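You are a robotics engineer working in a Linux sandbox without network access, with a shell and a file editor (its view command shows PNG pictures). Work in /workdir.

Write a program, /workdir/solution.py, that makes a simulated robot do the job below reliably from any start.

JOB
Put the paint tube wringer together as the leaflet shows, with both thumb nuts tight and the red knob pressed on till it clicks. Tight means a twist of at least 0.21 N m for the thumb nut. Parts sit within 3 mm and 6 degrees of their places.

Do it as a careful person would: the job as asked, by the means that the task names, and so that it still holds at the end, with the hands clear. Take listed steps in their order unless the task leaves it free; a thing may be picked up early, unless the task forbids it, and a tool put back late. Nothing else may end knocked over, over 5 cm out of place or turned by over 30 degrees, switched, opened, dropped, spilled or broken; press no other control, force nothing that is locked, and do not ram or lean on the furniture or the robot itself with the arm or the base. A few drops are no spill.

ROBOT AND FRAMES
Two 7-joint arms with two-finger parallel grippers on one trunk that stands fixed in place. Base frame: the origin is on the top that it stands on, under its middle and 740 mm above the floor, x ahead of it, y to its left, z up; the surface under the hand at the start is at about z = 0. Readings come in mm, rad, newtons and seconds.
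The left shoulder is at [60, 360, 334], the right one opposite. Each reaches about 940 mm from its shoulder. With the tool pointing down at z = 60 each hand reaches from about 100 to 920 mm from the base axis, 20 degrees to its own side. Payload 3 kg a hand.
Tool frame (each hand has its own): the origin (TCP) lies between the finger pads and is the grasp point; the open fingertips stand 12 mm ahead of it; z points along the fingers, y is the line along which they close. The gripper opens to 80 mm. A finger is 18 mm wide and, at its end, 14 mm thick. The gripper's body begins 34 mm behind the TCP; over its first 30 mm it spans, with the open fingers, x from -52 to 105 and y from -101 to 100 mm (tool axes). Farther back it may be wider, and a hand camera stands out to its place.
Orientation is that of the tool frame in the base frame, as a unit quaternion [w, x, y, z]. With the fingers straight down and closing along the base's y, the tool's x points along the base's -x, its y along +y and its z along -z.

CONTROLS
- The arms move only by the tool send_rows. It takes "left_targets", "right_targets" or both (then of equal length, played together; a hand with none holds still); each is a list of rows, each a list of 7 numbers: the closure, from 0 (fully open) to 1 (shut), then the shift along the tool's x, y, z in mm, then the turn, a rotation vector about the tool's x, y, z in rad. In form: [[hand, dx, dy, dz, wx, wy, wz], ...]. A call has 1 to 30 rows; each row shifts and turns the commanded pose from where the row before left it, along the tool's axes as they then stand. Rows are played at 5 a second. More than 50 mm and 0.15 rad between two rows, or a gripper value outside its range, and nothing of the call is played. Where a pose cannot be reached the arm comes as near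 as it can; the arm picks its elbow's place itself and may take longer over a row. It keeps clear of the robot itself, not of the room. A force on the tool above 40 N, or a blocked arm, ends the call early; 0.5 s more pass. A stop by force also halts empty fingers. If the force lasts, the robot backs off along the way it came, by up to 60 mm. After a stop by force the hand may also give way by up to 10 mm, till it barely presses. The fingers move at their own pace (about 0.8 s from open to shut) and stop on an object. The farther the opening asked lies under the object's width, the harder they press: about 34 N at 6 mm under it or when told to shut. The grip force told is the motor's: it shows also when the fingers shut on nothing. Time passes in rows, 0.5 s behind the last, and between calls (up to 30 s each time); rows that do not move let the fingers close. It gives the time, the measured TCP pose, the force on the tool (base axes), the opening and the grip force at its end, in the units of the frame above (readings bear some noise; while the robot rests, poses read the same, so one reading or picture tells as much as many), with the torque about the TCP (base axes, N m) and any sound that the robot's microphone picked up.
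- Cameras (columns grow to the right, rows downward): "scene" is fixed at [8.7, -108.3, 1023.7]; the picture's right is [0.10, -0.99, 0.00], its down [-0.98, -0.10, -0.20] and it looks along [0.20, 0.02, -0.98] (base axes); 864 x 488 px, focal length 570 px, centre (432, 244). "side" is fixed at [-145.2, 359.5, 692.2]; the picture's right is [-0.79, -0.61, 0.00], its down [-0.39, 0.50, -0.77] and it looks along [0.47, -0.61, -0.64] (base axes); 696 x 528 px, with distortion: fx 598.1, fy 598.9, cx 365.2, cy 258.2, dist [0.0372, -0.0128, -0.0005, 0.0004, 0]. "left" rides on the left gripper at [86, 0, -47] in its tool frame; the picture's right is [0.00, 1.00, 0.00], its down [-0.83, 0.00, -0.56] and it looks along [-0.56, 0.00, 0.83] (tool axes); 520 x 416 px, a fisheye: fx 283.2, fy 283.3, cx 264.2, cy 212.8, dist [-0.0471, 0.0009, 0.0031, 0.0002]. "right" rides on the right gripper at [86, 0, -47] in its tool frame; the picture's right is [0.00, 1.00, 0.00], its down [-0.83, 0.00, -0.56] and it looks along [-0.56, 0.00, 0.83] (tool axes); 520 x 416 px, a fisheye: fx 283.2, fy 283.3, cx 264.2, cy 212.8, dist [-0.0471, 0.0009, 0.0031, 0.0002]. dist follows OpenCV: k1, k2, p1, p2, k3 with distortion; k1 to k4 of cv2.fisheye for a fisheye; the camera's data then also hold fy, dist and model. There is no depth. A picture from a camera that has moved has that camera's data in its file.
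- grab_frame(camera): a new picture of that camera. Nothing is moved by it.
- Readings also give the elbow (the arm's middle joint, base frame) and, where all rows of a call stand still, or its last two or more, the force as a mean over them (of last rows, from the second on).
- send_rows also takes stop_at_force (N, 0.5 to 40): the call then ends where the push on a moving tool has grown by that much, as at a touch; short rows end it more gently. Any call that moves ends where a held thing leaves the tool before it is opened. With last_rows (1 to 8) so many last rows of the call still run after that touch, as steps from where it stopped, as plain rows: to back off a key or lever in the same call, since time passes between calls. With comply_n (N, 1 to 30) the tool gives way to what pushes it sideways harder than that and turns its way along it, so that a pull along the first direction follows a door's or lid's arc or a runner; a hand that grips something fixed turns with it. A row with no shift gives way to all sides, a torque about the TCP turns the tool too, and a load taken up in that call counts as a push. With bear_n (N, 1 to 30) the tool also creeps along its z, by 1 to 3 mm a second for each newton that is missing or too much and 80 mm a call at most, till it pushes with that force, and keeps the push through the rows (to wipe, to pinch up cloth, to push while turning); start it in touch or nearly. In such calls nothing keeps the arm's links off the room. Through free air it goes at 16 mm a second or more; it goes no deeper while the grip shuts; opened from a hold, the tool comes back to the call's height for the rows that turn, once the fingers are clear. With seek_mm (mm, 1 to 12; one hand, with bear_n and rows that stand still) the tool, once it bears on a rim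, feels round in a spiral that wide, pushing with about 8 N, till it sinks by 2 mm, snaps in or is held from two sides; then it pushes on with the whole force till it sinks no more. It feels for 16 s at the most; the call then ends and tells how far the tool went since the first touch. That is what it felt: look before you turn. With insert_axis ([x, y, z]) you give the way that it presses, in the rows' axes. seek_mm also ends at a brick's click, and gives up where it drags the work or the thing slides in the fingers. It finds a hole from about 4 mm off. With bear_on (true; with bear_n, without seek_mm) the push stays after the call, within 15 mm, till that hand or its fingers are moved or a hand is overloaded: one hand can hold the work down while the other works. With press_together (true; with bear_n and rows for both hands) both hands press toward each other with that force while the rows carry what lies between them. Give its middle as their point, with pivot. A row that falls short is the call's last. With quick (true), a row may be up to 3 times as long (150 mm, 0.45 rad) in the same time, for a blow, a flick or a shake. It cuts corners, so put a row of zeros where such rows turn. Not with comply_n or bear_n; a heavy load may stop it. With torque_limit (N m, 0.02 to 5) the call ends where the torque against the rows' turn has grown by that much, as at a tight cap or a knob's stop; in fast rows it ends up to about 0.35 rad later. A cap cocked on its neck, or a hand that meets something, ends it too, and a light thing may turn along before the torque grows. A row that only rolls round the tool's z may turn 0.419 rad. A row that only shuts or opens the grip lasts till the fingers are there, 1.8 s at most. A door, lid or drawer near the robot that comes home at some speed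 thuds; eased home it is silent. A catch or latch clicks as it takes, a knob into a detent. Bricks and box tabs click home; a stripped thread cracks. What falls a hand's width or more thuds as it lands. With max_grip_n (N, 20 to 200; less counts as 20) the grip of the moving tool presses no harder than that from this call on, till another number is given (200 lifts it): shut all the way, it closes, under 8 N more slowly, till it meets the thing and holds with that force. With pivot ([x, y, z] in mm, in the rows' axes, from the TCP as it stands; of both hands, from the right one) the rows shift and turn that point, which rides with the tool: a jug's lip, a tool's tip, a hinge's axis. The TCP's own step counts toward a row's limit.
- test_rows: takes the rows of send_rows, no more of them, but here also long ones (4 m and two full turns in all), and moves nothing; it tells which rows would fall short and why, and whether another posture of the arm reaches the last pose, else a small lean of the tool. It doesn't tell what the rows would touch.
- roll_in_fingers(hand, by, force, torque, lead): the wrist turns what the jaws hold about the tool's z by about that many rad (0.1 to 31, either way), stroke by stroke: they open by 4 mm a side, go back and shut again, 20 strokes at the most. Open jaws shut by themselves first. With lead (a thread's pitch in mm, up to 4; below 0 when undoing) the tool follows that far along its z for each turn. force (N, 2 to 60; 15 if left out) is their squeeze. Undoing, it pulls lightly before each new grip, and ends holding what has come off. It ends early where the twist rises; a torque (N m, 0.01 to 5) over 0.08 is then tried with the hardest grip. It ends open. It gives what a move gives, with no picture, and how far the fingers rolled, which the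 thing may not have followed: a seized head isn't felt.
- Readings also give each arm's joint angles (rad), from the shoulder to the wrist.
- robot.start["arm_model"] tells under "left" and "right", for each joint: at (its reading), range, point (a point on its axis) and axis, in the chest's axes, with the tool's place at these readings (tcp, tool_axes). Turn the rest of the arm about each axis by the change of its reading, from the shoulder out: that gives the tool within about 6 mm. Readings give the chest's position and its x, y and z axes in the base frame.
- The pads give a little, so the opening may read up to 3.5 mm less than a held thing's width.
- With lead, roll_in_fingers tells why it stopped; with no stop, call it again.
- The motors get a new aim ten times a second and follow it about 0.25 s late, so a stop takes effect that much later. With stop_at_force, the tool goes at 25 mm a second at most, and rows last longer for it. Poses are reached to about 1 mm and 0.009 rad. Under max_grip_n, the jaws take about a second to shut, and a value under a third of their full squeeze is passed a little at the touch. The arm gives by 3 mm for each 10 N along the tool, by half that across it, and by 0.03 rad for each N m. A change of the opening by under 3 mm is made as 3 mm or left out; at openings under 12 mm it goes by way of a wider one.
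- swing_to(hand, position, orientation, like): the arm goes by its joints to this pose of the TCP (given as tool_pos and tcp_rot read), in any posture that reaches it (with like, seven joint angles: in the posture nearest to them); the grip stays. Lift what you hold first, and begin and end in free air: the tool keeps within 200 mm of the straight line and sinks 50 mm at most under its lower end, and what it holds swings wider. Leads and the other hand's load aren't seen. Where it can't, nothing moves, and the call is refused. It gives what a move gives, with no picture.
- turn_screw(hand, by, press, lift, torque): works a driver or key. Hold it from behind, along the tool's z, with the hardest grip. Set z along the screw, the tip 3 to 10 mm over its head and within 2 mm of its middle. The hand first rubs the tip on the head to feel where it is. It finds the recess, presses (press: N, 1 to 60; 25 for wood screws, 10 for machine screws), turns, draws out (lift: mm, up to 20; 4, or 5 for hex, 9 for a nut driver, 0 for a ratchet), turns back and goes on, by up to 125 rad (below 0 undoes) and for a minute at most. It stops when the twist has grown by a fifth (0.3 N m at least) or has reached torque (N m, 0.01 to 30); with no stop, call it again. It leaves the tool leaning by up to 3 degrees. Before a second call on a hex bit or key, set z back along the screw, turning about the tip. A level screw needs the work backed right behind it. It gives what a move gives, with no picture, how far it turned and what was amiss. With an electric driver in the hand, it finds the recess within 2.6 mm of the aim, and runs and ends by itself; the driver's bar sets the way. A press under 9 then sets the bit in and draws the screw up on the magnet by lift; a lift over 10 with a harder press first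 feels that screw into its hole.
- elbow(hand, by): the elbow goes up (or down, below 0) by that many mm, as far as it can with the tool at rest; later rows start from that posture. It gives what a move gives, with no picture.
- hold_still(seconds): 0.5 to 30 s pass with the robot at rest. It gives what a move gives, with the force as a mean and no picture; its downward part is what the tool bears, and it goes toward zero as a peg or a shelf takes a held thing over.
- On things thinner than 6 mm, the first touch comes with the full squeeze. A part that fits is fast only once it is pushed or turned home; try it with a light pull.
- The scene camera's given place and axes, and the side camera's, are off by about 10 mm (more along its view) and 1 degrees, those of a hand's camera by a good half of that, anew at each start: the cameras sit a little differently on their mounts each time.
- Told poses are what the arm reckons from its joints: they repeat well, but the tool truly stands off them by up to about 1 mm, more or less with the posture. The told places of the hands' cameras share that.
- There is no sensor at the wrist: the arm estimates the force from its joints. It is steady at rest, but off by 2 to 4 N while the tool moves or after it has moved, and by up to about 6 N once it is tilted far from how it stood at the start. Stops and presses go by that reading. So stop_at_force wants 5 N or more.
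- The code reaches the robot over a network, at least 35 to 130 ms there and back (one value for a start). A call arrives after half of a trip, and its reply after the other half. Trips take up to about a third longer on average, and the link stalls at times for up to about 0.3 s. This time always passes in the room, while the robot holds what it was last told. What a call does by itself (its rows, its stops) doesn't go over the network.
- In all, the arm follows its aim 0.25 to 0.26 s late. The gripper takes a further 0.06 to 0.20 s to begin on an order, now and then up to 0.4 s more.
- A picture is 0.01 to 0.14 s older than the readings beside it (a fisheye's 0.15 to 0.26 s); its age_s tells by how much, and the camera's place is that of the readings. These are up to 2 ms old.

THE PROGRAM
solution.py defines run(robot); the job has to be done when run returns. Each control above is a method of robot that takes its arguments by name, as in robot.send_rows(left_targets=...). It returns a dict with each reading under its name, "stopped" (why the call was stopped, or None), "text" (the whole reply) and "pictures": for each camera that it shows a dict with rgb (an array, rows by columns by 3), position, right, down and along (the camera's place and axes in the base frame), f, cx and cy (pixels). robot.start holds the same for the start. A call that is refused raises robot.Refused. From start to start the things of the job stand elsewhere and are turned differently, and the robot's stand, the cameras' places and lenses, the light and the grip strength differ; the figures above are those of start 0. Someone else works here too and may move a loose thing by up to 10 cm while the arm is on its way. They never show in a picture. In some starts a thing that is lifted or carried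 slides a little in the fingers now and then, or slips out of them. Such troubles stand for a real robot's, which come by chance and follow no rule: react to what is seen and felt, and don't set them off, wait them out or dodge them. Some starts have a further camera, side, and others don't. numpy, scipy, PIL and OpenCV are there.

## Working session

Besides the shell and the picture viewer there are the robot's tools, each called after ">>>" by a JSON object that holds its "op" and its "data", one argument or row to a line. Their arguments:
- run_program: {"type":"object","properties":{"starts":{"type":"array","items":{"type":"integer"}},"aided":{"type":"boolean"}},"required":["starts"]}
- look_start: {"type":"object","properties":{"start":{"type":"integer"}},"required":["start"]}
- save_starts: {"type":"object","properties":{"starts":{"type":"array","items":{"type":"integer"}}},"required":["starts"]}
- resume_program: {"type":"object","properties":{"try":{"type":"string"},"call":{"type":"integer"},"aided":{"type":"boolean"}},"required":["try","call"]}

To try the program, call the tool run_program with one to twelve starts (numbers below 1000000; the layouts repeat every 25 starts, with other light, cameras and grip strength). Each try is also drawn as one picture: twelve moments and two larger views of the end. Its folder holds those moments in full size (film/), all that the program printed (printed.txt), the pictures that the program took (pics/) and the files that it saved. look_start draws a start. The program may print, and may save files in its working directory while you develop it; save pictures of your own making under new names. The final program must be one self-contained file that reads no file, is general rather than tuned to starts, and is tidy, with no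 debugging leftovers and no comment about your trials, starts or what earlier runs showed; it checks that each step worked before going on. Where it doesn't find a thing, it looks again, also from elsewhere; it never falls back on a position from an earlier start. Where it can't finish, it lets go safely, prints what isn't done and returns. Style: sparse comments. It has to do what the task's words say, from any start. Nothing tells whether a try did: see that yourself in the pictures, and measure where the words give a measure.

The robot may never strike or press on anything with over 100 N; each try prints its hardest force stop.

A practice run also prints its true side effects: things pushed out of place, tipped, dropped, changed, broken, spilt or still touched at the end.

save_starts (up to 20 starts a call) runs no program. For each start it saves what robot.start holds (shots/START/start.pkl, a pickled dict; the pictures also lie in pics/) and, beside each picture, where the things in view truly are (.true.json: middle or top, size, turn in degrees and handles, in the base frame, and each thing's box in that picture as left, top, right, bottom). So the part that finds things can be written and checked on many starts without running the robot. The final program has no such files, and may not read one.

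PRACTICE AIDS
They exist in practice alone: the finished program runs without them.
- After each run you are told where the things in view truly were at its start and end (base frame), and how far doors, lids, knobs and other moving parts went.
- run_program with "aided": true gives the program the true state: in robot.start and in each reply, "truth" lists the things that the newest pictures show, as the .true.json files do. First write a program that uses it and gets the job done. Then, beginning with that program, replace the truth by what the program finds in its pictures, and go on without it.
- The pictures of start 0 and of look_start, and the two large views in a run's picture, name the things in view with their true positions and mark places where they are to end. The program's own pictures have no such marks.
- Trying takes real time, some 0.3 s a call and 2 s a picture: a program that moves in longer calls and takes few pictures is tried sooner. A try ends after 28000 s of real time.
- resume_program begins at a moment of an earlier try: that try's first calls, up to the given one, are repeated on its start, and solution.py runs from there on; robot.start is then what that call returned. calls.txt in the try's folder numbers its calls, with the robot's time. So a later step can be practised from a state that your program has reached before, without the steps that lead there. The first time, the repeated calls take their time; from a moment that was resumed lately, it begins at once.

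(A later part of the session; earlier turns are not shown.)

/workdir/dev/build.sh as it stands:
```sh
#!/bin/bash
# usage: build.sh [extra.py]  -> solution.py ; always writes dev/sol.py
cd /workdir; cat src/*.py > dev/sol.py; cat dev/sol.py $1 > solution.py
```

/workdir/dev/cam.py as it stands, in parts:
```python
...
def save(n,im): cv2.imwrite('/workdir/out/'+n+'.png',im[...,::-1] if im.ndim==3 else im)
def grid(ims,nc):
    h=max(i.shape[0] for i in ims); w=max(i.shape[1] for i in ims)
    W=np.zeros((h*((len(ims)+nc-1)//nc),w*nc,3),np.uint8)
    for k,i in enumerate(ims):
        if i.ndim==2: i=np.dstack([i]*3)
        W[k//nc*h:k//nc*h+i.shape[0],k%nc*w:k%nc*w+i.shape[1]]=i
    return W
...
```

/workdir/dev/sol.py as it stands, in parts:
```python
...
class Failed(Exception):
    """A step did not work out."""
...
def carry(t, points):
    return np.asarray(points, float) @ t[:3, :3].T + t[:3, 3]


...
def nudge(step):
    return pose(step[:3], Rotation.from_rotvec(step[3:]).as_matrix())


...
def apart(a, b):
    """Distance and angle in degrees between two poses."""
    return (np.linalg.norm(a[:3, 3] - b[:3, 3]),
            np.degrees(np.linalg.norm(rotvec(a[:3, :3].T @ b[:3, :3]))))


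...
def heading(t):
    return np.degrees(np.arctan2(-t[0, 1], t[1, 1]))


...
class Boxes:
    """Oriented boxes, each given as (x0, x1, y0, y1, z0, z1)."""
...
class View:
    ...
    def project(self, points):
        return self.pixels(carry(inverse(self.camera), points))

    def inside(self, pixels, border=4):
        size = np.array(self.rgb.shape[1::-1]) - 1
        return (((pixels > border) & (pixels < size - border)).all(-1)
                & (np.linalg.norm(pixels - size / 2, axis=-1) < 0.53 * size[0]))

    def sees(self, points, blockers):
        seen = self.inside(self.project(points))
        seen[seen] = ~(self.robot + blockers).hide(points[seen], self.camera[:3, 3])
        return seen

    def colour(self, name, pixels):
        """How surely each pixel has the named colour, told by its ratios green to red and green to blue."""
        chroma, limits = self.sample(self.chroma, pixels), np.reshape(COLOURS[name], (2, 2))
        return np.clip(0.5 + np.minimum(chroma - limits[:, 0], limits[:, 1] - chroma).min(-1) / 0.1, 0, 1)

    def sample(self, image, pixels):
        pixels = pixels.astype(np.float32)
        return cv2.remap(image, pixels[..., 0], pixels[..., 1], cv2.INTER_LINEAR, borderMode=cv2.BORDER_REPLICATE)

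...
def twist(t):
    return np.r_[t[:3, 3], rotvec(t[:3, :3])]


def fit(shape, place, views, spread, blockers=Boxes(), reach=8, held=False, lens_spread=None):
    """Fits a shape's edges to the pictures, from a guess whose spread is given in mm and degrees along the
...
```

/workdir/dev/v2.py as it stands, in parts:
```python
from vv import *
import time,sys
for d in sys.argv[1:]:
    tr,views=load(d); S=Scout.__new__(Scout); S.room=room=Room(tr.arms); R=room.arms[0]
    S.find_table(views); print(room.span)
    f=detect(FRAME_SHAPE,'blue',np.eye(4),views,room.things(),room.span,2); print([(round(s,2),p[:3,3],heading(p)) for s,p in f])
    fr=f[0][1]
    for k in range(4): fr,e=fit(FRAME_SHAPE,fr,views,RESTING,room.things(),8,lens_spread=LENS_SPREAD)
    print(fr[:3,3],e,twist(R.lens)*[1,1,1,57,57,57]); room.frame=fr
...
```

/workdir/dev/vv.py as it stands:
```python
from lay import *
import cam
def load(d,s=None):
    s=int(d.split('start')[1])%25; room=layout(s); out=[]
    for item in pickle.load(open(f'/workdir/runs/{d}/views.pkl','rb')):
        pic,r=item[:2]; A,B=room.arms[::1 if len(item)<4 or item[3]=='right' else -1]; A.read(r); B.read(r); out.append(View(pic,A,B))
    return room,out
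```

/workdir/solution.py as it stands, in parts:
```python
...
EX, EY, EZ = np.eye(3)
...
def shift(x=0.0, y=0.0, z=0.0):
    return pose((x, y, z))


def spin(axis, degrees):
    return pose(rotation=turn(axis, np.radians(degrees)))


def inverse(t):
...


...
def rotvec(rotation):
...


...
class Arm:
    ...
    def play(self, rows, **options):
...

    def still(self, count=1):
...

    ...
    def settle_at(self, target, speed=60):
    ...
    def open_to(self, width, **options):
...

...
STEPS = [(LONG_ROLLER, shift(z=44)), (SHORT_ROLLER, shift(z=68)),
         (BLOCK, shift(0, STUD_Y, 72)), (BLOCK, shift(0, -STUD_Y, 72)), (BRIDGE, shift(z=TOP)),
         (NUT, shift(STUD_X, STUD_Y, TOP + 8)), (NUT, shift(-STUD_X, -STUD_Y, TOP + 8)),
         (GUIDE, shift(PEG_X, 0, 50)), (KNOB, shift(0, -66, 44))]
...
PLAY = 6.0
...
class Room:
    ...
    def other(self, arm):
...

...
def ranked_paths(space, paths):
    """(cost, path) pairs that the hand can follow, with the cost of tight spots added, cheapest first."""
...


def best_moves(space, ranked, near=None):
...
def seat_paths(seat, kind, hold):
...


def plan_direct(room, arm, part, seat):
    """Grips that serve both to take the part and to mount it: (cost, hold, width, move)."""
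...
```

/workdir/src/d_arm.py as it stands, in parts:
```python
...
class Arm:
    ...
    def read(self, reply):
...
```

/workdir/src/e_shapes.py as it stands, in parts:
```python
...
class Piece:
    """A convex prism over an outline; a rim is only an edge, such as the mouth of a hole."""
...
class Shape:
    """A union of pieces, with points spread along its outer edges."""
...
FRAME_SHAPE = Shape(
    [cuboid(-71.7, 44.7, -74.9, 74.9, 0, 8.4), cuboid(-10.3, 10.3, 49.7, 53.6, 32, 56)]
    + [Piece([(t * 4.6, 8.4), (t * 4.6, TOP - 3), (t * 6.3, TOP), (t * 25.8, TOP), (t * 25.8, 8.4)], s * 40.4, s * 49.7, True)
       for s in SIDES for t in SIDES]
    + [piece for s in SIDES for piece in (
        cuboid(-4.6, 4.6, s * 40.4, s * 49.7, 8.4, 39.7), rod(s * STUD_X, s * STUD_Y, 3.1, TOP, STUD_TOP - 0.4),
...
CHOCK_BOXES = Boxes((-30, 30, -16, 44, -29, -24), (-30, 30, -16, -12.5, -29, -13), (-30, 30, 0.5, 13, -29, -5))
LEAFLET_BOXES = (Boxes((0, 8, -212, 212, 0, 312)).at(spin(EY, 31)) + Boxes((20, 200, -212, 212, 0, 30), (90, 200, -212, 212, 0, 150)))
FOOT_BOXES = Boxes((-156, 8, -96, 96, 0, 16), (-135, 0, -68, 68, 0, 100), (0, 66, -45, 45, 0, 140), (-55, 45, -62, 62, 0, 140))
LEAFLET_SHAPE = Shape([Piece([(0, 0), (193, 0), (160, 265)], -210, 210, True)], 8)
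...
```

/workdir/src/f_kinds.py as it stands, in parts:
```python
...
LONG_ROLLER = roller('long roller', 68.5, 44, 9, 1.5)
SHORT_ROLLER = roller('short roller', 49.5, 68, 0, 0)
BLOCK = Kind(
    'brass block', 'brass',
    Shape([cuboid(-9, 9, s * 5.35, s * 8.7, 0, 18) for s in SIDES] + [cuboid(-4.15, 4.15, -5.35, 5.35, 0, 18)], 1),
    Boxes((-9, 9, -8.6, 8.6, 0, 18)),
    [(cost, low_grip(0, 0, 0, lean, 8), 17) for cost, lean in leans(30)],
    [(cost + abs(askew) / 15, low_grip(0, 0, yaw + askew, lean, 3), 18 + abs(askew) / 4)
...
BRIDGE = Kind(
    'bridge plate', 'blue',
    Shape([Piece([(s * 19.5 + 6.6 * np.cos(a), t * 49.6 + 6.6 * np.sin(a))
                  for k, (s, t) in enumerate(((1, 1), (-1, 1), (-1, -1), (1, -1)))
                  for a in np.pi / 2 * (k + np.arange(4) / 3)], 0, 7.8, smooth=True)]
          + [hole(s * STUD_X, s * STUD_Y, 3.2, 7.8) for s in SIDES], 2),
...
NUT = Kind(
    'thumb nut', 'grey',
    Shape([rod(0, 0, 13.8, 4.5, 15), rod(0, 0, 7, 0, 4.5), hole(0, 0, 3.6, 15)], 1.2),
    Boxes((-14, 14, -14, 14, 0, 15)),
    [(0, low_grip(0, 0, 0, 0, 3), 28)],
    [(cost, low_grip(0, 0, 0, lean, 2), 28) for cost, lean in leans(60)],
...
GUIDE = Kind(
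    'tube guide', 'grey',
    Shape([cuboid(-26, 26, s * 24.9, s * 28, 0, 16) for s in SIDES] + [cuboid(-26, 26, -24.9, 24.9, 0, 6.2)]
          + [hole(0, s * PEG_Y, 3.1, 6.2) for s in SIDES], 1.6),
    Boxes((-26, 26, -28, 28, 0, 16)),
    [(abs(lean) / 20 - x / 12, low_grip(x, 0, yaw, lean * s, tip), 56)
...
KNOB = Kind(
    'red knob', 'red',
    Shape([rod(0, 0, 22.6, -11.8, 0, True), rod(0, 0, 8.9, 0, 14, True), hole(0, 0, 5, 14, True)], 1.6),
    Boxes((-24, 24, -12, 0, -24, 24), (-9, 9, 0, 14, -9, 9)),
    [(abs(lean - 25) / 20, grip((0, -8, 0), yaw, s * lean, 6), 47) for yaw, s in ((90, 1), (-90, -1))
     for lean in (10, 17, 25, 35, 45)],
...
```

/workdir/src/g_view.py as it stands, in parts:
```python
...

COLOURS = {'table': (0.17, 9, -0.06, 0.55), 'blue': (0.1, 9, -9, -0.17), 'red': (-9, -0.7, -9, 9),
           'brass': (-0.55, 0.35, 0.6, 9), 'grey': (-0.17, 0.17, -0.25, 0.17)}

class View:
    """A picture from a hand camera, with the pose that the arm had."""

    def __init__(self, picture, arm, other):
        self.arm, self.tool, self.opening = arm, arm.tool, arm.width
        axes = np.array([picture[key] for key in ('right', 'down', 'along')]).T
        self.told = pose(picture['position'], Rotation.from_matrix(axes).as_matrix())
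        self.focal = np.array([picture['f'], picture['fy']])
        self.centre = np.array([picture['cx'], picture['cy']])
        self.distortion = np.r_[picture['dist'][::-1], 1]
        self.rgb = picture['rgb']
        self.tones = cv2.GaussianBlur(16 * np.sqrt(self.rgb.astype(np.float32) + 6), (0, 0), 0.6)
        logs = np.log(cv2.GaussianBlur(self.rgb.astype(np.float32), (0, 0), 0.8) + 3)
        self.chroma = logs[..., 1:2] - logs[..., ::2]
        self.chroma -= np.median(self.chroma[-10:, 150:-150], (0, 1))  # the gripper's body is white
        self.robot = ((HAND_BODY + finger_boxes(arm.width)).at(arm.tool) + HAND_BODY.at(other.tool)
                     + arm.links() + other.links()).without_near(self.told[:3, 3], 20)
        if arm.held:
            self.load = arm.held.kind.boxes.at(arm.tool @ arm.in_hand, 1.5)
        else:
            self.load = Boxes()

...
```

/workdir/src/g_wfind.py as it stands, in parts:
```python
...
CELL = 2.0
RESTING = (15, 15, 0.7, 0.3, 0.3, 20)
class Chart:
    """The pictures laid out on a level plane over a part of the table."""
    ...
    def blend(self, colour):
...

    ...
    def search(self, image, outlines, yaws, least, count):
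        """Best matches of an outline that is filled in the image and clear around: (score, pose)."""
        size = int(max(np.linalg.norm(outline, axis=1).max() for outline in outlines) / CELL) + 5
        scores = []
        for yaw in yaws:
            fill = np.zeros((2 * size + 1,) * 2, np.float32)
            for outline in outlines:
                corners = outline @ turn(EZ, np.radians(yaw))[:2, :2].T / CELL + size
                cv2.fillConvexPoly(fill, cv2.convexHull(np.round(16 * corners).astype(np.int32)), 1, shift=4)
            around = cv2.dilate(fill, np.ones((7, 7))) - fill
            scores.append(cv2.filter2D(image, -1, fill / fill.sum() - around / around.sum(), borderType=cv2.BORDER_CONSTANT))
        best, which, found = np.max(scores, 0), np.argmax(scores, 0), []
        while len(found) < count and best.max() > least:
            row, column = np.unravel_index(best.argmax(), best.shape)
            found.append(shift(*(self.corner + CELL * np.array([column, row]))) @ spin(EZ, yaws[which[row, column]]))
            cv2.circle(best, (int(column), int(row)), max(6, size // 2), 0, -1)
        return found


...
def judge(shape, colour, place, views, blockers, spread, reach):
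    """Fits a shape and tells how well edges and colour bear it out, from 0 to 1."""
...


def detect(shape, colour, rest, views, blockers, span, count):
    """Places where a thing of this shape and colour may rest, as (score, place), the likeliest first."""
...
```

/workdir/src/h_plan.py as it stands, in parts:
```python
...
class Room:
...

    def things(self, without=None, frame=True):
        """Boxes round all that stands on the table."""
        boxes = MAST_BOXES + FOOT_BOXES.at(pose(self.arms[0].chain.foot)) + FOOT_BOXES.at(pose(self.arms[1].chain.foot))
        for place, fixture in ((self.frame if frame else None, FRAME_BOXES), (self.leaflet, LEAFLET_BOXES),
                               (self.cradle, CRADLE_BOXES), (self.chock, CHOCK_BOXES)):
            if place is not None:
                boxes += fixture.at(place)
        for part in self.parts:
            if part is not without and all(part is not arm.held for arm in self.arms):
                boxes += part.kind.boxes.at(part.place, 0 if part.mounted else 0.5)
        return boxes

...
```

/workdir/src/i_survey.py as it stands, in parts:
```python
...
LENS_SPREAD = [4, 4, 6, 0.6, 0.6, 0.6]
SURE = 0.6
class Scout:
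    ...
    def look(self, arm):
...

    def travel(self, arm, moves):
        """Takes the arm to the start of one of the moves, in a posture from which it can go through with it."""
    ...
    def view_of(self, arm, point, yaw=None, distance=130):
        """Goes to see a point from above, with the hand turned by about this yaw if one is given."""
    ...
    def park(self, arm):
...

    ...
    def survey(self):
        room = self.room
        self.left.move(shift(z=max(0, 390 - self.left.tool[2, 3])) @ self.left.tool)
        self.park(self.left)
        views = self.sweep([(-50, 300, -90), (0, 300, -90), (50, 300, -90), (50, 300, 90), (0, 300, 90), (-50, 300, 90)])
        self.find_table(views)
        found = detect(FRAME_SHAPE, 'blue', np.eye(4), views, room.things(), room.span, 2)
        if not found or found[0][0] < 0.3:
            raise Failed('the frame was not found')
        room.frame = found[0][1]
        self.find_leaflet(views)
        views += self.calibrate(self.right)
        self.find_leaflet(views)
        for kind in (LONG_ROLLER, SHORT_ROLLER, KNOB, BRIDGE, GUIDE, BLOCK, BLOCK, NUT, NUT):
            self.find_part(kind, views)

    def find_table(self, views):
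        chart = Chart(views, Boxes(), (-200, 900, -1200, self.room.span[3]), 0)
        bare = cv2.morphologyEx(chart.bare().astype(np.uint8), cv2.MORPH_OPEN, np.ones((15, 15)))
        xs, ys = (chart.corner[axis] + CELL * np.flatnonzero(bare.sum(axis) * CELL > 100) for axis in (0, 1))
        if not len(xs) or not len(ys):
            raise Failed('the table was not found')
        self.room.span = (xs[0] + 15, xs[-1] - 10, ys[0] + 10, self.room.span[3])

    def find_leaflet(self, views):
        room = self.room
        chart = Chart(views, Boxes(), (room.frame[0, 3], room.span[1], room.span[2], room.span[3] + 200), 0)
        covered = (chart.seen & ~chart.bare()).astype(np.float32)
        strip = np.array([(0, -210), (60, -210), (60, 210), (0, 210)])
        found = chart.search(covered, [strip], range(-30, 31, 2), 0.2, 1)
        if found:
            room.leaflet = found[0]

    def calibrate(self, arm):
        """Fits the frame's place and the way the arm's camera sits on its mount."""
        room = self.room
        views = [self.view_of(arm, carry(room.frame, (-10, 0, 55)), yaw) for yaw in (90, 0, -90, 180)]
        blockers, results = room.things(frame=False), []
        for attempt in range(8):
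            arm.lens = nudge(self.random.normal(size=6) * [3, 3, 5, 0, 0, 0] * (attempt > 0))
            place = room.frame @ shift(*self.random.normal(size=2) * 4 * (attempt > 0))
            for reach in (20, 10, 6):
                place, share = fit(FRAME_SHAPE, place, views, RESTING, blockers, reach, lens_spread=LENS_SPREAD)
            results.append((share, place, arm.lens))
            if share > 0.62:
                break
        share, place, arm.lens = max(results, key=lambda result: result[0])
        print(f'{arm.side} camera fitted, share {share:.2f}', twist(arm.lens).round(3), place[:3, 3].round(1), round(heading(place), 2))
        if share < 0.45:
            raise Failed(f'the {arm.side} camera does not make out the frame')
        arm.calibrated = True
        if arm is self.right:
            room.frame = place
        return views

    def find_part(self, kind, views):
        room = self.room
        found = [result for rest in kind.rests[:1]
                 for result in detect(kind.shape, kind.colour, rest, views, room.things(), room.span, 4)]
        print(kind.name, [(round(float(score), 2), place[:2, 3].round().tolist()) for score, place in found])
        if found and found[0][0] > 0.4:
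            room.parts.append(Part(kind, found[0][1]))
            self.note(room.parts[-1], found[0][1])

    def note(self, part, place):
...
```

```bash
cd /workdir; sed -i '/^LEAFLET_SHAPE/d' src/e_shapes.py; dev/build.sh; cd dev; OMP_NUM_THREADS=1 python3 v2.py 008_start7 008_start21
```

```text
(np.float64(-57.0), np.float64(730.0), np.float64(-774.0), 200.0)
[(np.float64(0.44), array([ 303.02, -148.18,   -0.05]), np.float64(11.386005431148265)), (np.float64(0.34), array([ 315.28, -117.72,    0.5 ]), np.float64(-2.5258459074217754))]
[ 309.84 -151.38   -0.57] 0.7377278338073735 [  6.    -1.94 -10.7    0.25   0.03  -0.03]
[669.84  76.  ] -0.0 [445.93 -55.64] -8.0
long roller [(0.69, [177.0, 70.0]), (0.67, [126.0, 47.0]), (0.5, [724.0, -755.0]), (0.43, [-8.0, -774.0])]
short roller [(0.78, [127.0, 43.0]), (0.52, [725.0, -745.0]), (0.5, [722.0, -697.0]), (0.42, [713.0, -670.0])]
red knob [(0.87, [281.0, -33.0]), (0.54, [268.0, -43.0]), (0.48, [295.0, -29.0]), (0.29, [525.0, -219.0])]
bridge plate [(0.97, [341.0, -292.0]), (0.67, [335.0, -314.0]), (0.6, [348.0, -264.0]), (0.57, [469.0, -148.0])]
tube guide [(0.78, [214.0, -266.0]), (0.52, [633.0, 78.0]), (0.49, [446.0, -243.0]), (0.47, [496.0, 118.0])]
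brass block [(0.86, [354.0, -62.0]), (0.76, [221.0, -208.0]), (0.45, [356.0, -52.0]), (0.44, [136.0, -4.0])]
brass block [(0.76, [221.0, -208.0]), (0.44, [136.0, -4.0]), (0.3, [166.0, 3.0])]
thumb nut [(0.57, [466.0, 49.0]), (0.57, [444.0, -155.0]), (0.53, [474.0, 63.0]), (0.45, [521.0, 54.0])]
thumb nut [(0.57, [444.0, -155.0]), (0.54, [478.0, 92.0]), (0.47, [468.0, 19.0]), (0.45, [521.0, 54.0])]
[('long rol', '2.1 1'), ('short ro', '1.9 179'), ('red knob', '3.0 0'), ('bridge p', '1.9 0'), ('tube gui', '1.4 180'), ('brass bl', '1.9 179'), ('brass bl', '1.4 1'), ('thumb nu', '514.3 151'), ('thumb nu', '411.7 162')]
(np.float64(-121.0), np.float64(700.0), np.float64(-1054.0), 200.0)
[(np.float64(0.45), array([ 243.49, -403.38,   -0.4 ]), np.float64(-179.61346722946428)), (np.float64(0.36), array([ 257.83, -430.16,    0.14]), np.float64(90.30070760388064))]
[ 241.83 -401.97   -0.31] 0.31276410818099976 [-9.44 -3.18  8.6  -0.58  1.88 -0.19]
[ 639.83 -530.  ] -0.0 [ 399.01 -487.68] 1.0
long roller [(0.71, [13.0, -441.0]), (0.58, [699.0, 142.0]), (0.54, [-95.0, -1012.0]), (0.54, [703.0, -1015.0])]
short roller [(0.54, [685.0, -1017.0]), (0.53, [-84.0, -1010.0]), (0.45, [682.0, 119.0]), (0.4, [679.0, 161.0])]
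red knob [(0.67, [-107.0, -580.0]), (0.64, [-105.0, -607.0]), (0.62, [307.0, -229.0]), (0.61, [-97.0, -569.0])]
bridge plate [(0.63, [237.0, -646.0]), (0.45, [463.0, -573.0]), (0.31, [254.0, -617.0]), (0.31, [226.0, -678.0])]
tube guide [(0.51, [340.0, -572.0]), (0.48, [617.0, -1048.0]), (0.39, [-96.0, -1042.0]), (0.38, [-31.0, -1029.0])]
brass block [(0.54, [142.0, -155.0]), (0.47, [350.0, -338.0]), (0.4, [357.0, -330.0]), (0.27, [173.0, -199.0])]
brass block [(0.47, [350.0, -338.0]), (0.4, [357.0, -330.0]), (0.27, [173.0, -199.0])]
thumb nut [(0.53, [-99.0, -7.0]), (0.5, [680.0, -771.0]), (0.42, [683.0, -70.0]), (0.23, [-56.0, -591.0])]
thumb nut [(0.5, [680.0, -771.0]), (0.49, [681.0, 17.0]), (0.42, [683.0, -70.0]), (0.23, [-56.0, -591.0])]
[('long rol', '266.5 105'), ('short ro', '928.8 113'), ('red knob', '541.9 174'), ('bridge p', '4.8 1'), ('tube gui', '5.7 2'), ('brass bl', '1.7 1'), ('brass bl', '5.3 177'), ('thumb nu', '571.8 88'), ('thumb nu', '521.2 96')]
```

```bash
cd /workdir; python3 - <<'EOF'
s=open('src/g_wfind.py').read()
s=s.replace(", borderType=cv2.BORDER_CONSTANT))",", borderType=cv2.BORDER_REPLICATE))")
open('src/g_wfind.py','w').write(s)
s=open('src/e_shapes.py').read()
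s=s.replace("LEAFLET_BOXES = ","LEAFLET_SHAPE = Shape([Piece([(0, 0), (2, 0), (162, 265), (160, 265)], -210, 210, True)], 8)\nLEAFLET_BOXES = ")
open('src/e_shapes.py','w').write(s)
s=open('src/h_plan.py').read()
s=s.replace('''    def things(self''','''    def field(self):
        return np.add(self.span, (45, -45, 45, 0))

    def things(self''')
open('src/h_plan.py','w').write(s)
s=open('src/i_survey.py').read()
a=s.index("        self.find_table(views)\n        found"); b=s.index("        for kind in (LONG")
s=s[:a]+'''        self.find_table(views)
        self.find_leaflet(views)
        self.find_frame(views)
        views += self.calibrate(self.right)
        self.find_table(views)
        self.find_leaflet(views)
'''+s[b:]
a=s.index("    def find_table"); b=s.index("    def calibrate")
s=s[:a]+'''    def find_table(self, views):
        chart = Chart(views, Boxes(), (-200, 900, -1200, self.room.span[3]), 0)
        bare = cv2.morphologyEx((chart.blend('table') > 0.7).astype(np.uint8), cv2.MORPH_OPEN, np.ones((15, 15)))
        xs, ys = (chart.corner[axis] + CELL * np.flatnonzero(bare.sum(axis) * CELL > 100) for axis in (0, 1))
        if not len(xs) or not len(ys):
            raise Failed('the table was not found')
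        self.room.span = (xs[0], xs[-1] - 10, ys[0] + 10, self.room.span[3])

    def find_leaflet(self, views):
        """The leaflet stands on the table like a tent; its foot shows as a long straight end of the bare top."""
        room = self.room
        chart = Chart(views, Boxes(), (200, room.span[1] - 90, room.span[2], room.span[3] + 200), 0)
        covered = chart.blend('grey') * ~chart.bare()
        strip = np.array([(0, -210), (40, -210), (40, 210), (0, 210)])
        found = [judge(LEAFLET_SHAPE, 'grey', guess, views, Boxes(), (15, 30, 1, 0.3, 2, 5), 20)
                 for guess in chart.search(covered, [strip], range(-30, 31, 2), 0.15, 2)]
        place, score = max(found, key=lambda result: result[1], default=(None, 0))
        print('leaflet', [(round(float(s), 2), p[:2, 3].round().tolist()) for p, s in found])
        room.leaflet = place if score > 0.25 else None

    def find_frame(self, views):
        room = self.room
        found = [result for view in views for result in detect(FRAME_SHAPE, 'blue', np.eye(4), [view], room.things(), room.field(), 1)]
        score, place = max(found, key=lambda result: result[0], default=(0, None))
        print('frame', [(round(float(s), 2), p[:2, 3].round().tolist(), round(heading(p))) for s, p in found])
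        if score < 0.45:
            raise Failed('the frame was not found')
        room.frame = place

'''+s[b:]
s=s.replace("views, room.things(), room.span, 4)]","views, room.things(), room.field(), 4)]")
open('src/i_survey.py','w').write(s)
EOF
cat > dev/v2.py <<'EOF'
from vv import *
import time,sys
for d in sys.argv[1:]:
    tr,views=load(d); S=Scout.__new__(Scout); S.room=room=Room(tr.arms); R=room.arms[0]
    S.find_table(views); S.find_leaflet(views); S.find_frame(views); fr=room.frame
    for k in (20,14,8,8): fr,e=fit(FRAME_SHAPE,fr,views,RESTING,room.things(frame=False),k,lens_spread=LENS_SPREAD)
    print(fr[:3,3],e,twist(R.lens)*[1,1,1,57,57,57]); room.frame=fr
    S.find_table(views); print(np.array(room.span))
    S.find_leaflet(views); print(room.leaflet[:2,3],heading(room.leaflet),twist(room.leaflet)[3:]*57,tr.leaflet[:2,3],heading(tr.leaflet))
    for kind in (LONG_ROLLER, SHORT_ROLLER, KNOB, BRIDGE, GUIDE, BLOCK, BLOCK, NUT, NUT): S.find_part(kind,views)
    print([(p.kind.name[:8],'%.1f %.0f'%min(apart(q.place,p.place) for q in tr.parts if q.kind is p.kind)) for p in room.parts])
EOF
dev/build.sh; cd dev; OMP_NUM_THREADS=1 python3 v2.py 008_start7 008_start21
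```

```text
leaflet [(0.46, [449.0, -55.0]), (0.5, [470.0, 93.0])]
frame [(0.39, [488.0, -172.0], 14), (0.35, [321.0, -224.0], -2), (0.51, [318.0, -173.0], 0), (0.54, [303.0, -158.0], -2), (0.42, [312.0, -141.0], -1)]
[ 309.85 -151.43   -0.79] 0.7383043673349208 [  6.06  -2.   -10.55   0.26   0.02  -0.02]
[ -74.  730. -768.  200.]
leaflet [(0.58, [445.0, -57.0]), (0.54, [460.0, 50.0])]
[445.44 -57.22] -7.988151255735435 [-0.25 -1.76 -7.94] [445.93 -55.64] -8.0
long roller [(0.69, [177.0, 70.0]), (0.64, [127.0, 47.0]), (0.55, [464.0, 82.0]), (0.52, [457.0, 51.0])]
short roller [(0.78, [127.0, 43.0]), (0.56, [465.0, 93.0]), (0.54, [461.0, 67.0]), (0.53, [450.0, -14.0])]
red knob [(0.87, [281.0, -33.0]), (0.55, [268.0, -37.0]), (0.47, [295.0, -29.0])]
bridge plate [(0.96, [341.0, -292.0]), (0.67, [335.0, -314.0]), (0.57, [348.0, -265.0])]
tube guide [(0.79, [214.0, -266.0])]
brass block [(0.86, [354.0, -62.0]), (0.76, [221.0, -208.0]), (0.52, [205.0, 27.0]), (0.3, [170.0, 9.0])]
brass block [(0.76, [221.0, -208.0]), (0.52, [205.0, 27.0]), (0.36, [155.0, -2.0]), (0.3, [170.0, 9.0])]
thumb nut []
thumb nut []
[('long rol', '2.1 1'), ('short ro', '1.9 1'), ('red knob', '3.1 0'), ('bridge p', '1.9 0'), ('tube gui', '1.4 180'), ('brass bl', '2.0 179'), ('brass bl', '1.3 179')]
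leaflet [(0.46, [400.0, -493.0]), (0.53, [429.0, 407.0])]
frame [(0.43, [561.0, -586.0], 89), (0.48, [221.0, -417.0], 179), (0.45, [274.0, -399.0], -2), (0.55, [267.0, -404.0], 0), (0.59, [235.0, -347.0], 90)]
[ 227.4  -342.93    0.06] 0.28271371126174927 [  0.73 -10.19  10.36  -0.88  -0.6    0.44]
[ -130.   684. -1026.   200.]
leaflet [(0.59, [397.0, -490.0]), (0.51, [435.0, 410.0])]
[ 396.63 -490.19] 0.5553404673980739 [-0.27  0.17  0.55] [ 399.01 -487.68] 1.0
long roller [(0.53, [-4.0, -442.0]), (0.44, [50.0, -443.0]), (0.42, [-8.0, -275.0]), (0.34, [400.0, -682.0])]
short roller [(0.43, [397.0, -504.0]), (0.39, [-29.0, -278.0]), (0.37, [400.0, -662.0]), (0.29, [-69.0, -569.0])]
red knob [(0.65, [300.0, -232.0]), (0.57, [314.0, -235.0])]
bridge plate [(0.87, [236.0, -651.0]), (0.65, [238.0, -450.0]), (0.53, [226.0, -677.0]), (0.46, [274.0, -450.0])]
tube guide [(0.58, [337.0, -580.0]), (0.51, [-90.0, -585.0]), (0.24, [-64.0, -590.0]), (0.21, [551.0, -242.0])]
brass block [(0.57, [136.0, -153.0]), (0.48, [353.0, -345.0]), (0.29, [169.0, -195.0]), (0.29, [130.0, -285.0])]
brass block [(0.48, [353.0, -345.0]), (0.29, [169.0, -195.0]), (0.29, [130.0, -285.0])]
thumb nut [(0.38, [84.0, -444.0]), (0.22, [-68.0, -582.0]), (0.22, [-57.0, -582.0]), (0.2, [-78.0, -591.0])]
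thumb nut [(0.38, [84.0, -444.0]), (0.22, [-68.0, -582.0]), (0.22, [-57.0, -582.0]), (0.2, [-78.0, -591.0])]
[('long rol', '280.3 72'), ('short ro', '346.6 156'), ('red knob', '6.9 1'), ('bridge p', '5.7 1'), ('tube gui', '5.3 0'), ('brass bl', '5.5 179'), ('brass bl', '7.0 178')]
```

```bash
cd /workdir/dev; cat > v4.py <<'EOF'
from vv import *
ims=[]
for d,L in (('008_start7',[6.06,-2,-10.55,.26/57,0,0]),):
    tr,views=load(d); tr.arms[0].lens=nudge(np.array(L))
    for p in tr.parts:
        if p.kind is NUT:
            for v in views:
                uv=v.project(carry(p.place,[(0,0,10)]))
                if v.inside(uv)[0]:
                    g=uv[0]+np.stack(np.meshgrid(np.arange(-25,25,.25),np.arange(-25,25,.25)),-1)
                    ims+=[(255*(v.sample(v.rgb,g)/255.)**.5).astype(np.uint8),(v.colour('grey',g)*255).astype(np.uint8)]
                    print(v.sees(carry(p.place,[(0,0,10)]),Boxes()),np.median(v.sample(v.chroma,g)[80:120,80:120],(0,1)),np.median(v.sample(v.rgb,g)[80:120,80:120],(0,1)),np.median(v.rgb[-10:,150:-150],(0,1)))
cam.save('a',cam.grid(ims,8))
EOF
python3 v4.py
```

```text
[ True] [ 0.03 -0.05] [92. 89. 87.] [87. 83. 77.]
[ True] [ 0.08 -0.24] [36. 37. 45.] [104.  99.  93.]
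[ True] [-0.16 -0.23] [74. 75. 84.] [41. 55. 48.]
[ True] [-0.08 -0.35] [13. 12. 18.] [90. 87. 89.]
[ True] [-0.09 -0.29] [11. 10. 13.] [96. 90. 83.]
[ True] [-0.18 -0.29] [11.  8. 10.] [87. 83. 77.]
[ True] [-0.16 -0.26] [12.  9. 11.] [104.  99.  93.]
[ True] [-0.25 -0.26] [26. 24. 28.] [41. 55. 48.]
[ True] [ 0.09 -0.  ] [8. 8. 8.] [90. 87. 89.]
```

View /workdir/out/a.png

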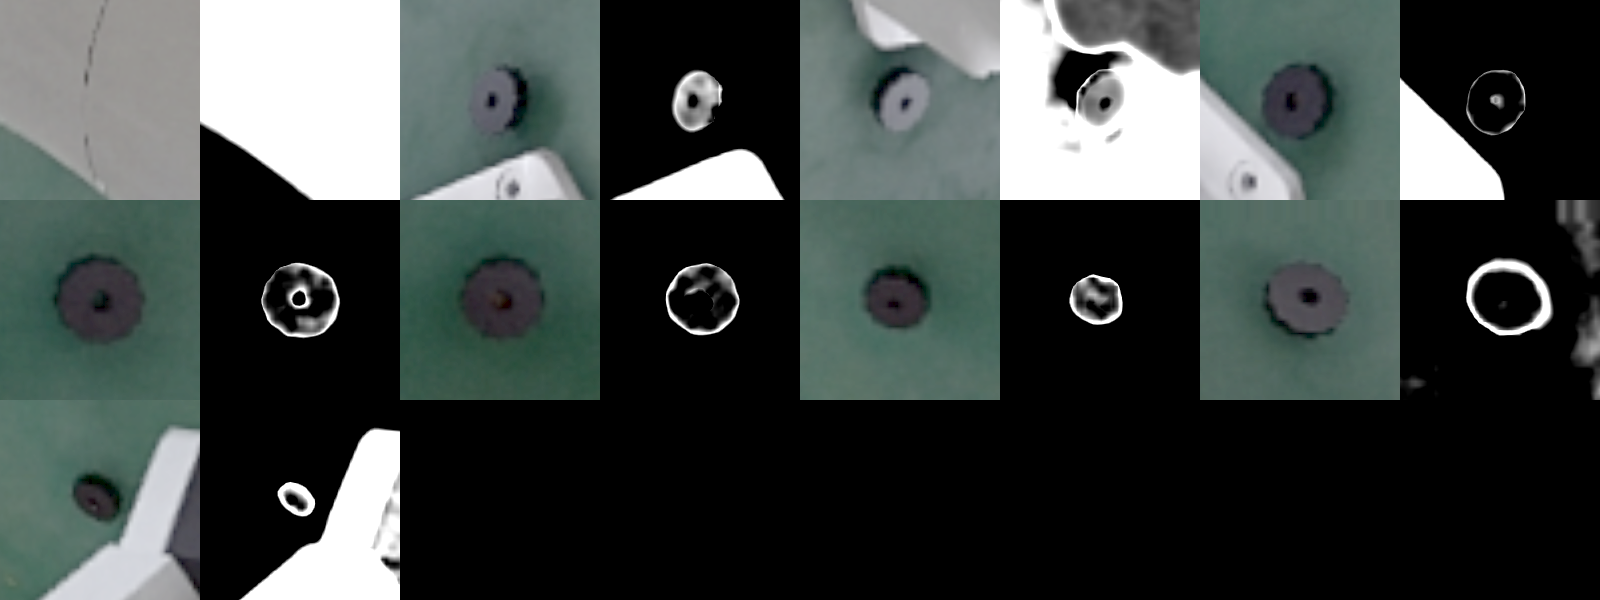

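```bash
cd /workdir/dev; cat > v5.py <<'EOF'
from vv import *
rows=[]
for s in range(25):
    d=pickle.load(open(f'/workdir/shots/{s}/start.pkl','rb'))
    for side in ('right','left'):
        rgb=cv2.GaussianBlur(d['pictures'][side]['rgb'].astype(np.float32),(0,0),.8)+3; l=np.log(rgb); c=l[...,1:2]-l[...,::2]
        f=np.median(np.r_[c[358:372,92:104].reshape(-1,2),c[358:372,424:436].reshape(-1,2)],0)
        m=(np.abs(c)<.22).all(-1); m&=rgb[...,1]>np.percentile(rgb[m][:,1],80); w=np.median(c[m],0)
        g=(c[...,0]>.25)&(c[...,1]>-.1)&(c[...,1]<.5); t=np.percentile(c[g],30,axis=0) if g.any() else [0,0]
        rows.append([*f,*w,*t,np.median(rgb[358:372,92:104,1])])
rows=np.array(rows); print(np.percentile(rows,[0,10,50,90,100],axis=0)); print(np.corrcoef(rows.T)[[0,1],[2,3]],np.corrcoef(rows.T)[[0,1,2,3],[4,5,4,5]], (rows[:,:2]-rows[:,2:4]).std(0))
EOF
python3 v5.py
```

```text
[[ -0.1   -0.05  -0.09  -0.01   0.28   0.12  44.49]
 [ -0.05  -0.02  -0.06   0.01   0.3    0.14  59.48]
 [ -0.     0.03  -0.03   0.04   0.38   0.25  84.74]
 [  0.05   0.11   0.     0.07   0.46   0.33 127.74]
 [  0.08   0.26   0.05   0.16   0.49   0.39 178.19]]
[0.82 0.54] [0.54 0.6  0.65 0.86] [0.02 0.05]
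```

```bash
cd /workdir; python3 - <<'EOF'
s=open('src/g_view.py').read()
s=s.replace("        self.chroma -= np.median(self.chroma[-10:, 150:-150], (0, 1))  # the gripper's body is white\n","")
a=s.index("COLOURS = "); b=s.index("class View")
s=s[:a]+'''COLOURS = {'table': (0.13, 9, -0.03, 0.6), 'blue': (0.15, 9, -9, -0.13), 'red': (-9, -0.75, -9, 9),
           'brass': (-0.55, 0.35, 0.65, 9), 'grey': (-0.32, 0.12, -0.42, 0.22)}


'''+s[b:]
open('src/g_view.py','w').write(s)
s=open('src/i_survey.py').read()
a=s.index("        found = [judge(LEAFLET_SHAPE"); b=s.index("        print(f'{arm.side} camera fitted")
s=s[:a]+'''        found = [guess for guess in chart.search(covered, [strip], range(-30, 31, 2), 0.15, 3) if guess[1, 3] < room.span[3] - 100]
        if found:
            place, score = judge(LEAFLET_SHAPE, 'grey', found[0], views, Boxes(), (15, 30, 1, 0.3, 2, 5), 20)
            print('leaflet', score, place[:2, 3].round())
            room.leaflet = place if score > 0.25 else None

    def find_frame(self, views):
        room = self.room
        chart = Chart(views, room.things(), room.field(), 8)
        plate = FRAME_SHAPE.solids[0].corners[:, :2] - FRAME_SHAPE.middle[:2]
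        for guess in chart.search(chart.blend('blue'), [plate], range(-90, 90, 5), 0.3, 2):
            room.frame = guess @ shift(*-FRAME_SHAPE.middle[:2])
            try:
                return self.calibrate(self.right)
            except Failed as trouble:
                print(trouble)
        raise Failed('the frame was not found')

    def calibrate(self, arm):
        """Fits the way the arm's camera sits on its mount, and with the first camera the frame's place."""
        room, middle = self.room, shift(*FRAME_SHAPE.middle[:2])
        views = [self.view_of(arm, carry(room.frame, FRAME_SHAPE.middle), yaw) for yaw in (90, 0, -90, 180)]
        blockers, results = room.things(frame=False), []
        for attempt in range(24):
            scatter = self.random.normal(size=8) * [3, 3, 5, 0, 0, 0, 4, 4] * (attempt > 0)
            turned = (0, 0, 180, 0, 90, -90)[attempt % 6] * (arm is self.right)
            arm.lens, place = nudge(scatter[:6]), room.frame @ middle @ shift(*scatter[6:]) @ spin(EZ, turned) @ inverse(middle)
            for reach in (20, 10, 6):
                place, share = fit(FRAME_SHAPE, place, views, RESTING, blockers, reach, lens_spread=LENS_SPREAD)
            results.append((share, place, arm.lens))
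            if share > 0.62:
                break
        share, place, arm.lens = max(results, key=lambda result: result[0])
'''+s[b:]
s=s.replace("        self.find_frame(views)\n        views += self.calibrate(self.right)\n","        views += self.find_frame(views)\n")
s=s.replace("share {share:.2f}',","share {share:.2f}', attempt,")
open('src/i_survey.py','w').write(s)
EOF
cat > src/j_job.py <<'EOF'
# ---------------------------------------------------------------- the job

TOUCH = 8.0
TORQUE = 0.35


class Changed(Exception):
    """Things are not as planned for; the step has to be planned anew."""


def slack(a, b, shape):
    """How far the shape's corners lie apart between two places."""
    return np.linalg.norm(carry(a, shape.corners) - carry(b, shape.corners), axis=1).max()


class Job(Scout):
    def check(self, part, views, spread=(6, 6, 0.7, 0.3, 0.3, 8), reach=14):
        place, score = judge(part.kind.shape, part.kind.colour, part.place, views, self.room.things(part), spread, reach)
        print(f'  {part.kind.name}: score {score:.2f}', twist(inverse(part.place) @ place).round(2))
        return place, score

    def take(self, arm, part, width, move):
        planned = part.place
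        arm.open_to(width + 2 * PLAY)
        move = self.travel(arm, [move])
        hold = inverse(planned) @ move.path[-1]
        views = [self.look(arm)]
        place, score = self.check(part, views)
        if score < SURE:
            raise Failed('not there')
        self.note(part, place)
        above = move.path[0] @ inverse(planned @ hold) @ place @ hold
        arm.settle_at(above)
        for _ in range(2):
            target = part.place @ hold
            if arm.move(target, speed=50, stop_at_force=TOUCH):
                raise Failed('stopped on the way down')
            views.append(self.look(arm))
            part.place, score = self.check(part, views, (2, 2, 1.5, 0.3, 0.3, 3), 6)
            if apart(arm.tool, part.place @ hold)[0] < 0.8:
                break
        arm.open_to(0)
        arm.play(arm.still(2))
        print('  width', arm.width, arm.reply[arm.side + '_finger_force'], arm.force)
        if abs(arm.width - width) > 5:
            raise Failed('missed')
        arm.held, arm.in_hand = part, inverse(arm.tool) @ part.place
        if arm.move(shift(z=8) @ arm.tool, speed=30) or arm.move(above, speed=80):
            raise Failed('lift stopped')
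        self.inspect_load(arm, self.look(arm))
        return hold

    def inspect_load(self, arm, view):
        kind = arm.held.kind
        axes = arm.in_hand[:3, :3]
        spread = np.r_[np.abs(axes.T) @ (0.8, 1.5, 0.4), 2, 2, 2]
        place, share = fit(kind.shape, arm.in_hand, [view], spread, reach=8, held=True)
        print(f'  in hand: share {share:.2f}', (place[:3, 3] - arm.in_hand[:3, 3]).round(2),
              np.degrees(rotvec(place[:3, :3] @ axes.T)).round(1), 'width', arm.width)
        arm.in_hand = place

    def align(self, arm, frame):
        view = self.look(arm)
        self.inspect_load(arm, view)
        place, share = fit(FRAME_SHAPE, frame, [view], (1.5, 1.5, 0.7, 0.2, 0.2, 0.4), self.room.things(frame=False), 4)
        print(f'  frame: share {share:.2f}', twist(inverse(self.room.frame) @ place).round(2))
        return place

    def mount(self, arm, part, seat, width):
        room, kind = self.room, part.kind
        hold = inverse(arm.in_hand)
        space = room.space(arm, width + PLAY, part)
        move = self.travel(arm, best_moves(space, ranked_paths(space, seat_paths(room.frame @ seat, kind, hold)), arm.q))
        steps = [inverse(room.frame) @ tool @ arm.in_hand for tool in move.path]
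        frame = room.frame
        for step in steps[:-1]:
            if arm.move(frame @ step @ inverse(arm.in_hand), speed=40, stop_at_force=TOUCH):
                raise Failed('stopped on the way in')
            if step is steps[0] or step is steps[-2]:
                frame = self.align(arm, frame)
        arm.settle_at(frame @ steps[-2] @ inverse(arm.in_hand), 20)
        target = frame @ steps[-1] @ inverse(arm.in_hand)
        way = (target[:3, 3] - arm.tool[:3, 3]) / apart(target, arm.tool)[0]
        beyond = 0 if kind in (LONG_ROLLER, BLOCK) else 3
        stopped = arm.move(shift(*(beyond * way)) @ target, speed=15, stop_at_force=TOUCH)
        print('  in:', stopped, (arm.tool[:3, 3] - target[:3, 3]).round(1), arm.force)
        if kind is KNOB:
            arm.play(arm.still(10), bear_n=28, insert_axis=(arm.tool[:3, :3].T @ way).tolist())
            print('  press:', (arm.tool[:3, 3] - target[:3, 3]).round(1), arm.reply['text'])
        if kind is NUT:
            for _ in range(5):
                arm.read(self.robot.roll_in_fingers(hand=arm.side, by=31, lead=1, torque=TORQUE))
                print('  roll:', (arm.tool[:3, 3] - target[:3, 3]).round(1), arm.reply['stopped'], arm.reply['text'][:400])
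                if arm.reply['stopped']:
                    break
        arm.open_to(width + PLAY)
        arm.held, part.mounted, part.place = None, True, room.frame @ seat
        arm.move(*[frame @ step @ inverse(arm.in_hand) for step in steps[-2::-1]], speed=40, stop_at_force=TOUCH)
        part.place = frame @ inverse(room.frame) @ part.place
        self.check(part, [self.look(arm)], (2, 2, 2, 3, 3, 3), 8)
        part.place = room.frame @ seat

    def step(self, kind, seat):
        room = self.room
        for arm in room.arms:
            plans = [(plan, part) for part in room.parts if part.kind is kind and not part.mounted
                     for plan in plan_direct(room, arm, part, room.frame @ seat)[:1]]
            if plans:
                break
        else:
            raise Failed('no plan')
        (cost, hold, width, pick, _), part = min(plans, key=lambda plan: plan[0][0])
        print(kind.name, arm.side, round(cost, 1), 'at', arm.reply['clock'])
        self.park(room.other(arm))
        if not arm.calibrated:
            self.calibrate(arm)
        self.take(arm, part, width, pick)
        self.mount(arm, part, seat, width)


def run(robot):
    np.set_printoptions(suppress=True)
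    job = Job(robot)
    job.survey()
    for kind, seat in STEPS:
        job.step(kind, seat)
    job.park(job.right)
EOF
cat > dev/r_log.py <<'EOF'


import pickle as _pickle
_look = Scout.look
_views = []
def _logged(self, arm):
    reply = self.robot.hold_still(seconds=0.5)
    for each in self.room.arms: each.read(reply)
    o = self.robot.grab_frame(camera=arm.side); pic = o['pictures'][arm.side]
    r = self.room
    state = dict(lens=arm.lens, frame=r.frame, leaflet=r.leaflet, cradle=r.cradle, chock=r.chock, span=r.span, parts=[(p.kind.name, p.place, p.mounted) for p in r.parts],
                 held=arm.held and r.parts.index(arm.held), in_hand=getattr(arm, 'in_hand', None))
    with open('views.pkl', 'ab') as f:
        _pickle.dump((pic, {k: v for k, v in reply.items() if k != 'pictures'}, o.get('truth'), arm.side, state), f)
    _views.append(0); print(f'#{len(_views) - 1}', end=' ')
    return View(pic, arm, self.room.other(arm))
Scout.look = _logged
EOF
python3 - <<'EOF'
s=open('/workdir/dev/vv.py').read()
s=s.replace("for item in pickle.load(open(f'/workdir/runs/{d}/views.pkl','rb')):","for item in items(d):")
s=s.replace("def load(",'''def items(d):
    out=[]
    with open(f'/workdir/runs/{d}/views.pkl','rb') as f:
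        while True:
            try: x=pickle.load(f)
            except EOFError: return out
            out+=x if isinstance(x,list) else [x]
def load(''')
open('/workdir/dev/vv.py','w').write(s)
EOF
dev/build.sh dev/r_log.py; python3 -c "import ast;ast.parse(open('solution.py').read())"
```

```text
(no output)
```

>>> {"op": "run_program", "data": {
  "starts": [2],
  "aided": true
}}

```text
start 2: the program crashed; ended at 99 s after 60 calls; force stops 0; side effects: tw drive is still touched; picture: runs/009_start2/film.png
truly, at the start (base frame, mm): long axle roller middle [147.0, -140.0, 24.0], turned -4.0 degrees; short axle roller middle [92.0, -127.0, 24.0], turned -4.0 degrees; brass pressure block middle [300.0, -120.0, 9.0], turned -53.0 degrees; brass pressure block middle [300.0, -489.0, 9.0], turned -82.0 degrees; bridge plate middle [375.0, -446.0, 4.0], turned -103.0 degrees; tube guide middle [377.0, -605.0, 8.0], turned -170.0 degrees; thumb nut middle [370.0, -285.0, 8.0], turned -160.0 degrees; thumb nut middle [257.0, -341.0, 8.0], turned -86.0 degrees; red hand knob middle [342.0, -42.0, 29.0], turned 91.0 degrees; wringer leaflet middle [546.0, -292.0, 133.0], turned -85.0 degrees; wheel chock middle [342.0, -29.0, 12.0], turned -89.0 degrees
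truly, at the end (base frame, mm): long axle roller middle [147.0, -141.0, 94.0], turned -7.0 degrees; short axle roller middle [92.0, -127.0, 24.0], turned -4.0 degrees; brass pressure block middle [300.0, -120.0, 9.0], turned -53.0 degrees; brass pressure block middle [300.0, -489.0, 9.0], turned -82.0 degrees; bridge plate middle [375.0, -446.0, 4.0], turned -103.0 degrees; tube guide middle [377.0, -605.0, 8.0], turned -170.0 degrees; thumb nut middle [370.0, -285.0, 8.0], turned -160.0 degrees; thumb nut middle [257.0, -341.0, 8.0], turned -86.0 degrees; red hand knob middle [342.0, -42.0, 29.0], turned 91.0 degrees; roller cradle middle [120.0, -129.0, 14.0], turned -94.0 degrees; wheel chock middle [342.0, -29.0, 12.0], turned -89.0 degrees; pink mold half middle [306.0, 508.0, 13.0], turned -87.0 degrees; wringer leaflet middle [546.0, -292.0, 133.0], turned -85.0 degrees; pressure plate middle [399.0, 455.0, 5.0], turned -92.0 degrees
#0 #1 #2 #3 #4 #5 leaflet 0.5412404839085398 [ 447. -296.]
#6 #7 #8 #9 right camera fitted, share 0.65 0 [-3.952 -2.787  1.914  0.008  0.015  0.005] [ 310.  -248.6   -0.2] 0.14
leaflet 0.7089686004519516 [ 450. -298.]
long roller [(0.76, [146.0, -130.0]), (0.69, [88.0, -125.0]), (0.48, [436.0, -131.0]), (0.46, [443.0, -253.0])]
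short roller [(0.84, [88.0, -125.0]), (0.57, [438.0, -150.0]), (0.47, [451.0, -321.0]), (0.37, [67.0, -440.0])]
red knob [(0.75, [342.0, -41.0]), (0.66, [342.0, -53.0]), (0.46, [353.0, -44.0]), (0.45, [329.0, -47.0])]
bridge plate [(0.97, [375.0, -446.0]), (0.65, [371.0, -465.0]), (0.52, [381.0, -421.0])]
tube guide [(0.7, [377.0, -604.0]), (0.35, [372.0, -579.0]), (0.29, [359.0, -607.0]), (0.28, [409.0, -599.0])]
brass block [(0.79, [300.0, -118.0]), (0.76, [301.0, -489.0]), (0.42, [299.0, -109.0]), (0.42, [300.0, -501.0])]
brass block [(0.76, [301.0, -489.0]), (0.42, [300.0, -501.0]), (0.37, [166.0, -149.0])]
thumb nut [(0.8, [370.0, -283.0]), (0.79, [257.0, -340.0]), (0.46, [73.0, -430.0]), (0.25, [89.0, -434.0])]
thumb nut [(0.79, [257.0, -340.0]), (0.58, [83.0, -426.0]), (0.46, [73.0, -430.0]), (0.25, [89.0, -434.0])]
long roller right 4.1 at 47.9
#10   long roller: score 0.73 [ 1.42  0.11  0.51  0.    0.   -0.03]
#11   long roller: score 0.71 [ 0.93  0.3   0.48 -0.    0.    0.  ]
#12   long roller: score 0.71 [ 0.08 -0.38 -0.4  -0.    0.    0.  ]
  width 23.1 32.2 [-0.5 -1.5 -1.3]
#13   in hand: share 0.63 [-0.82  0.   -0.26] [-1.8  1.  -0.7] width 23.1
Traceback (most recent call last):
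  File "solution.py", line 1262, in run
    job.step(kind, seat)
    ~~~~~~~~^^^^^^^^^^^^
  File "solution.py", line 1254, in step
    self.mount(arm, part, seat, width)
    ~~~~~~~~~~^^^^^^^^^^^^^^^^^^^^^^^^
  File "solution.py", line 1209, in mount
    move = self.travel(arm, best_moves(space, ranked_paths(space, seat_paths(room.frame @ seat, kind, hold)), arm.q))
  File "solution.py", line 1016, in travel
    raise Failed(f'the {arm.side} arm found no way')
<run_path>.Failed: the right arm found no way
```

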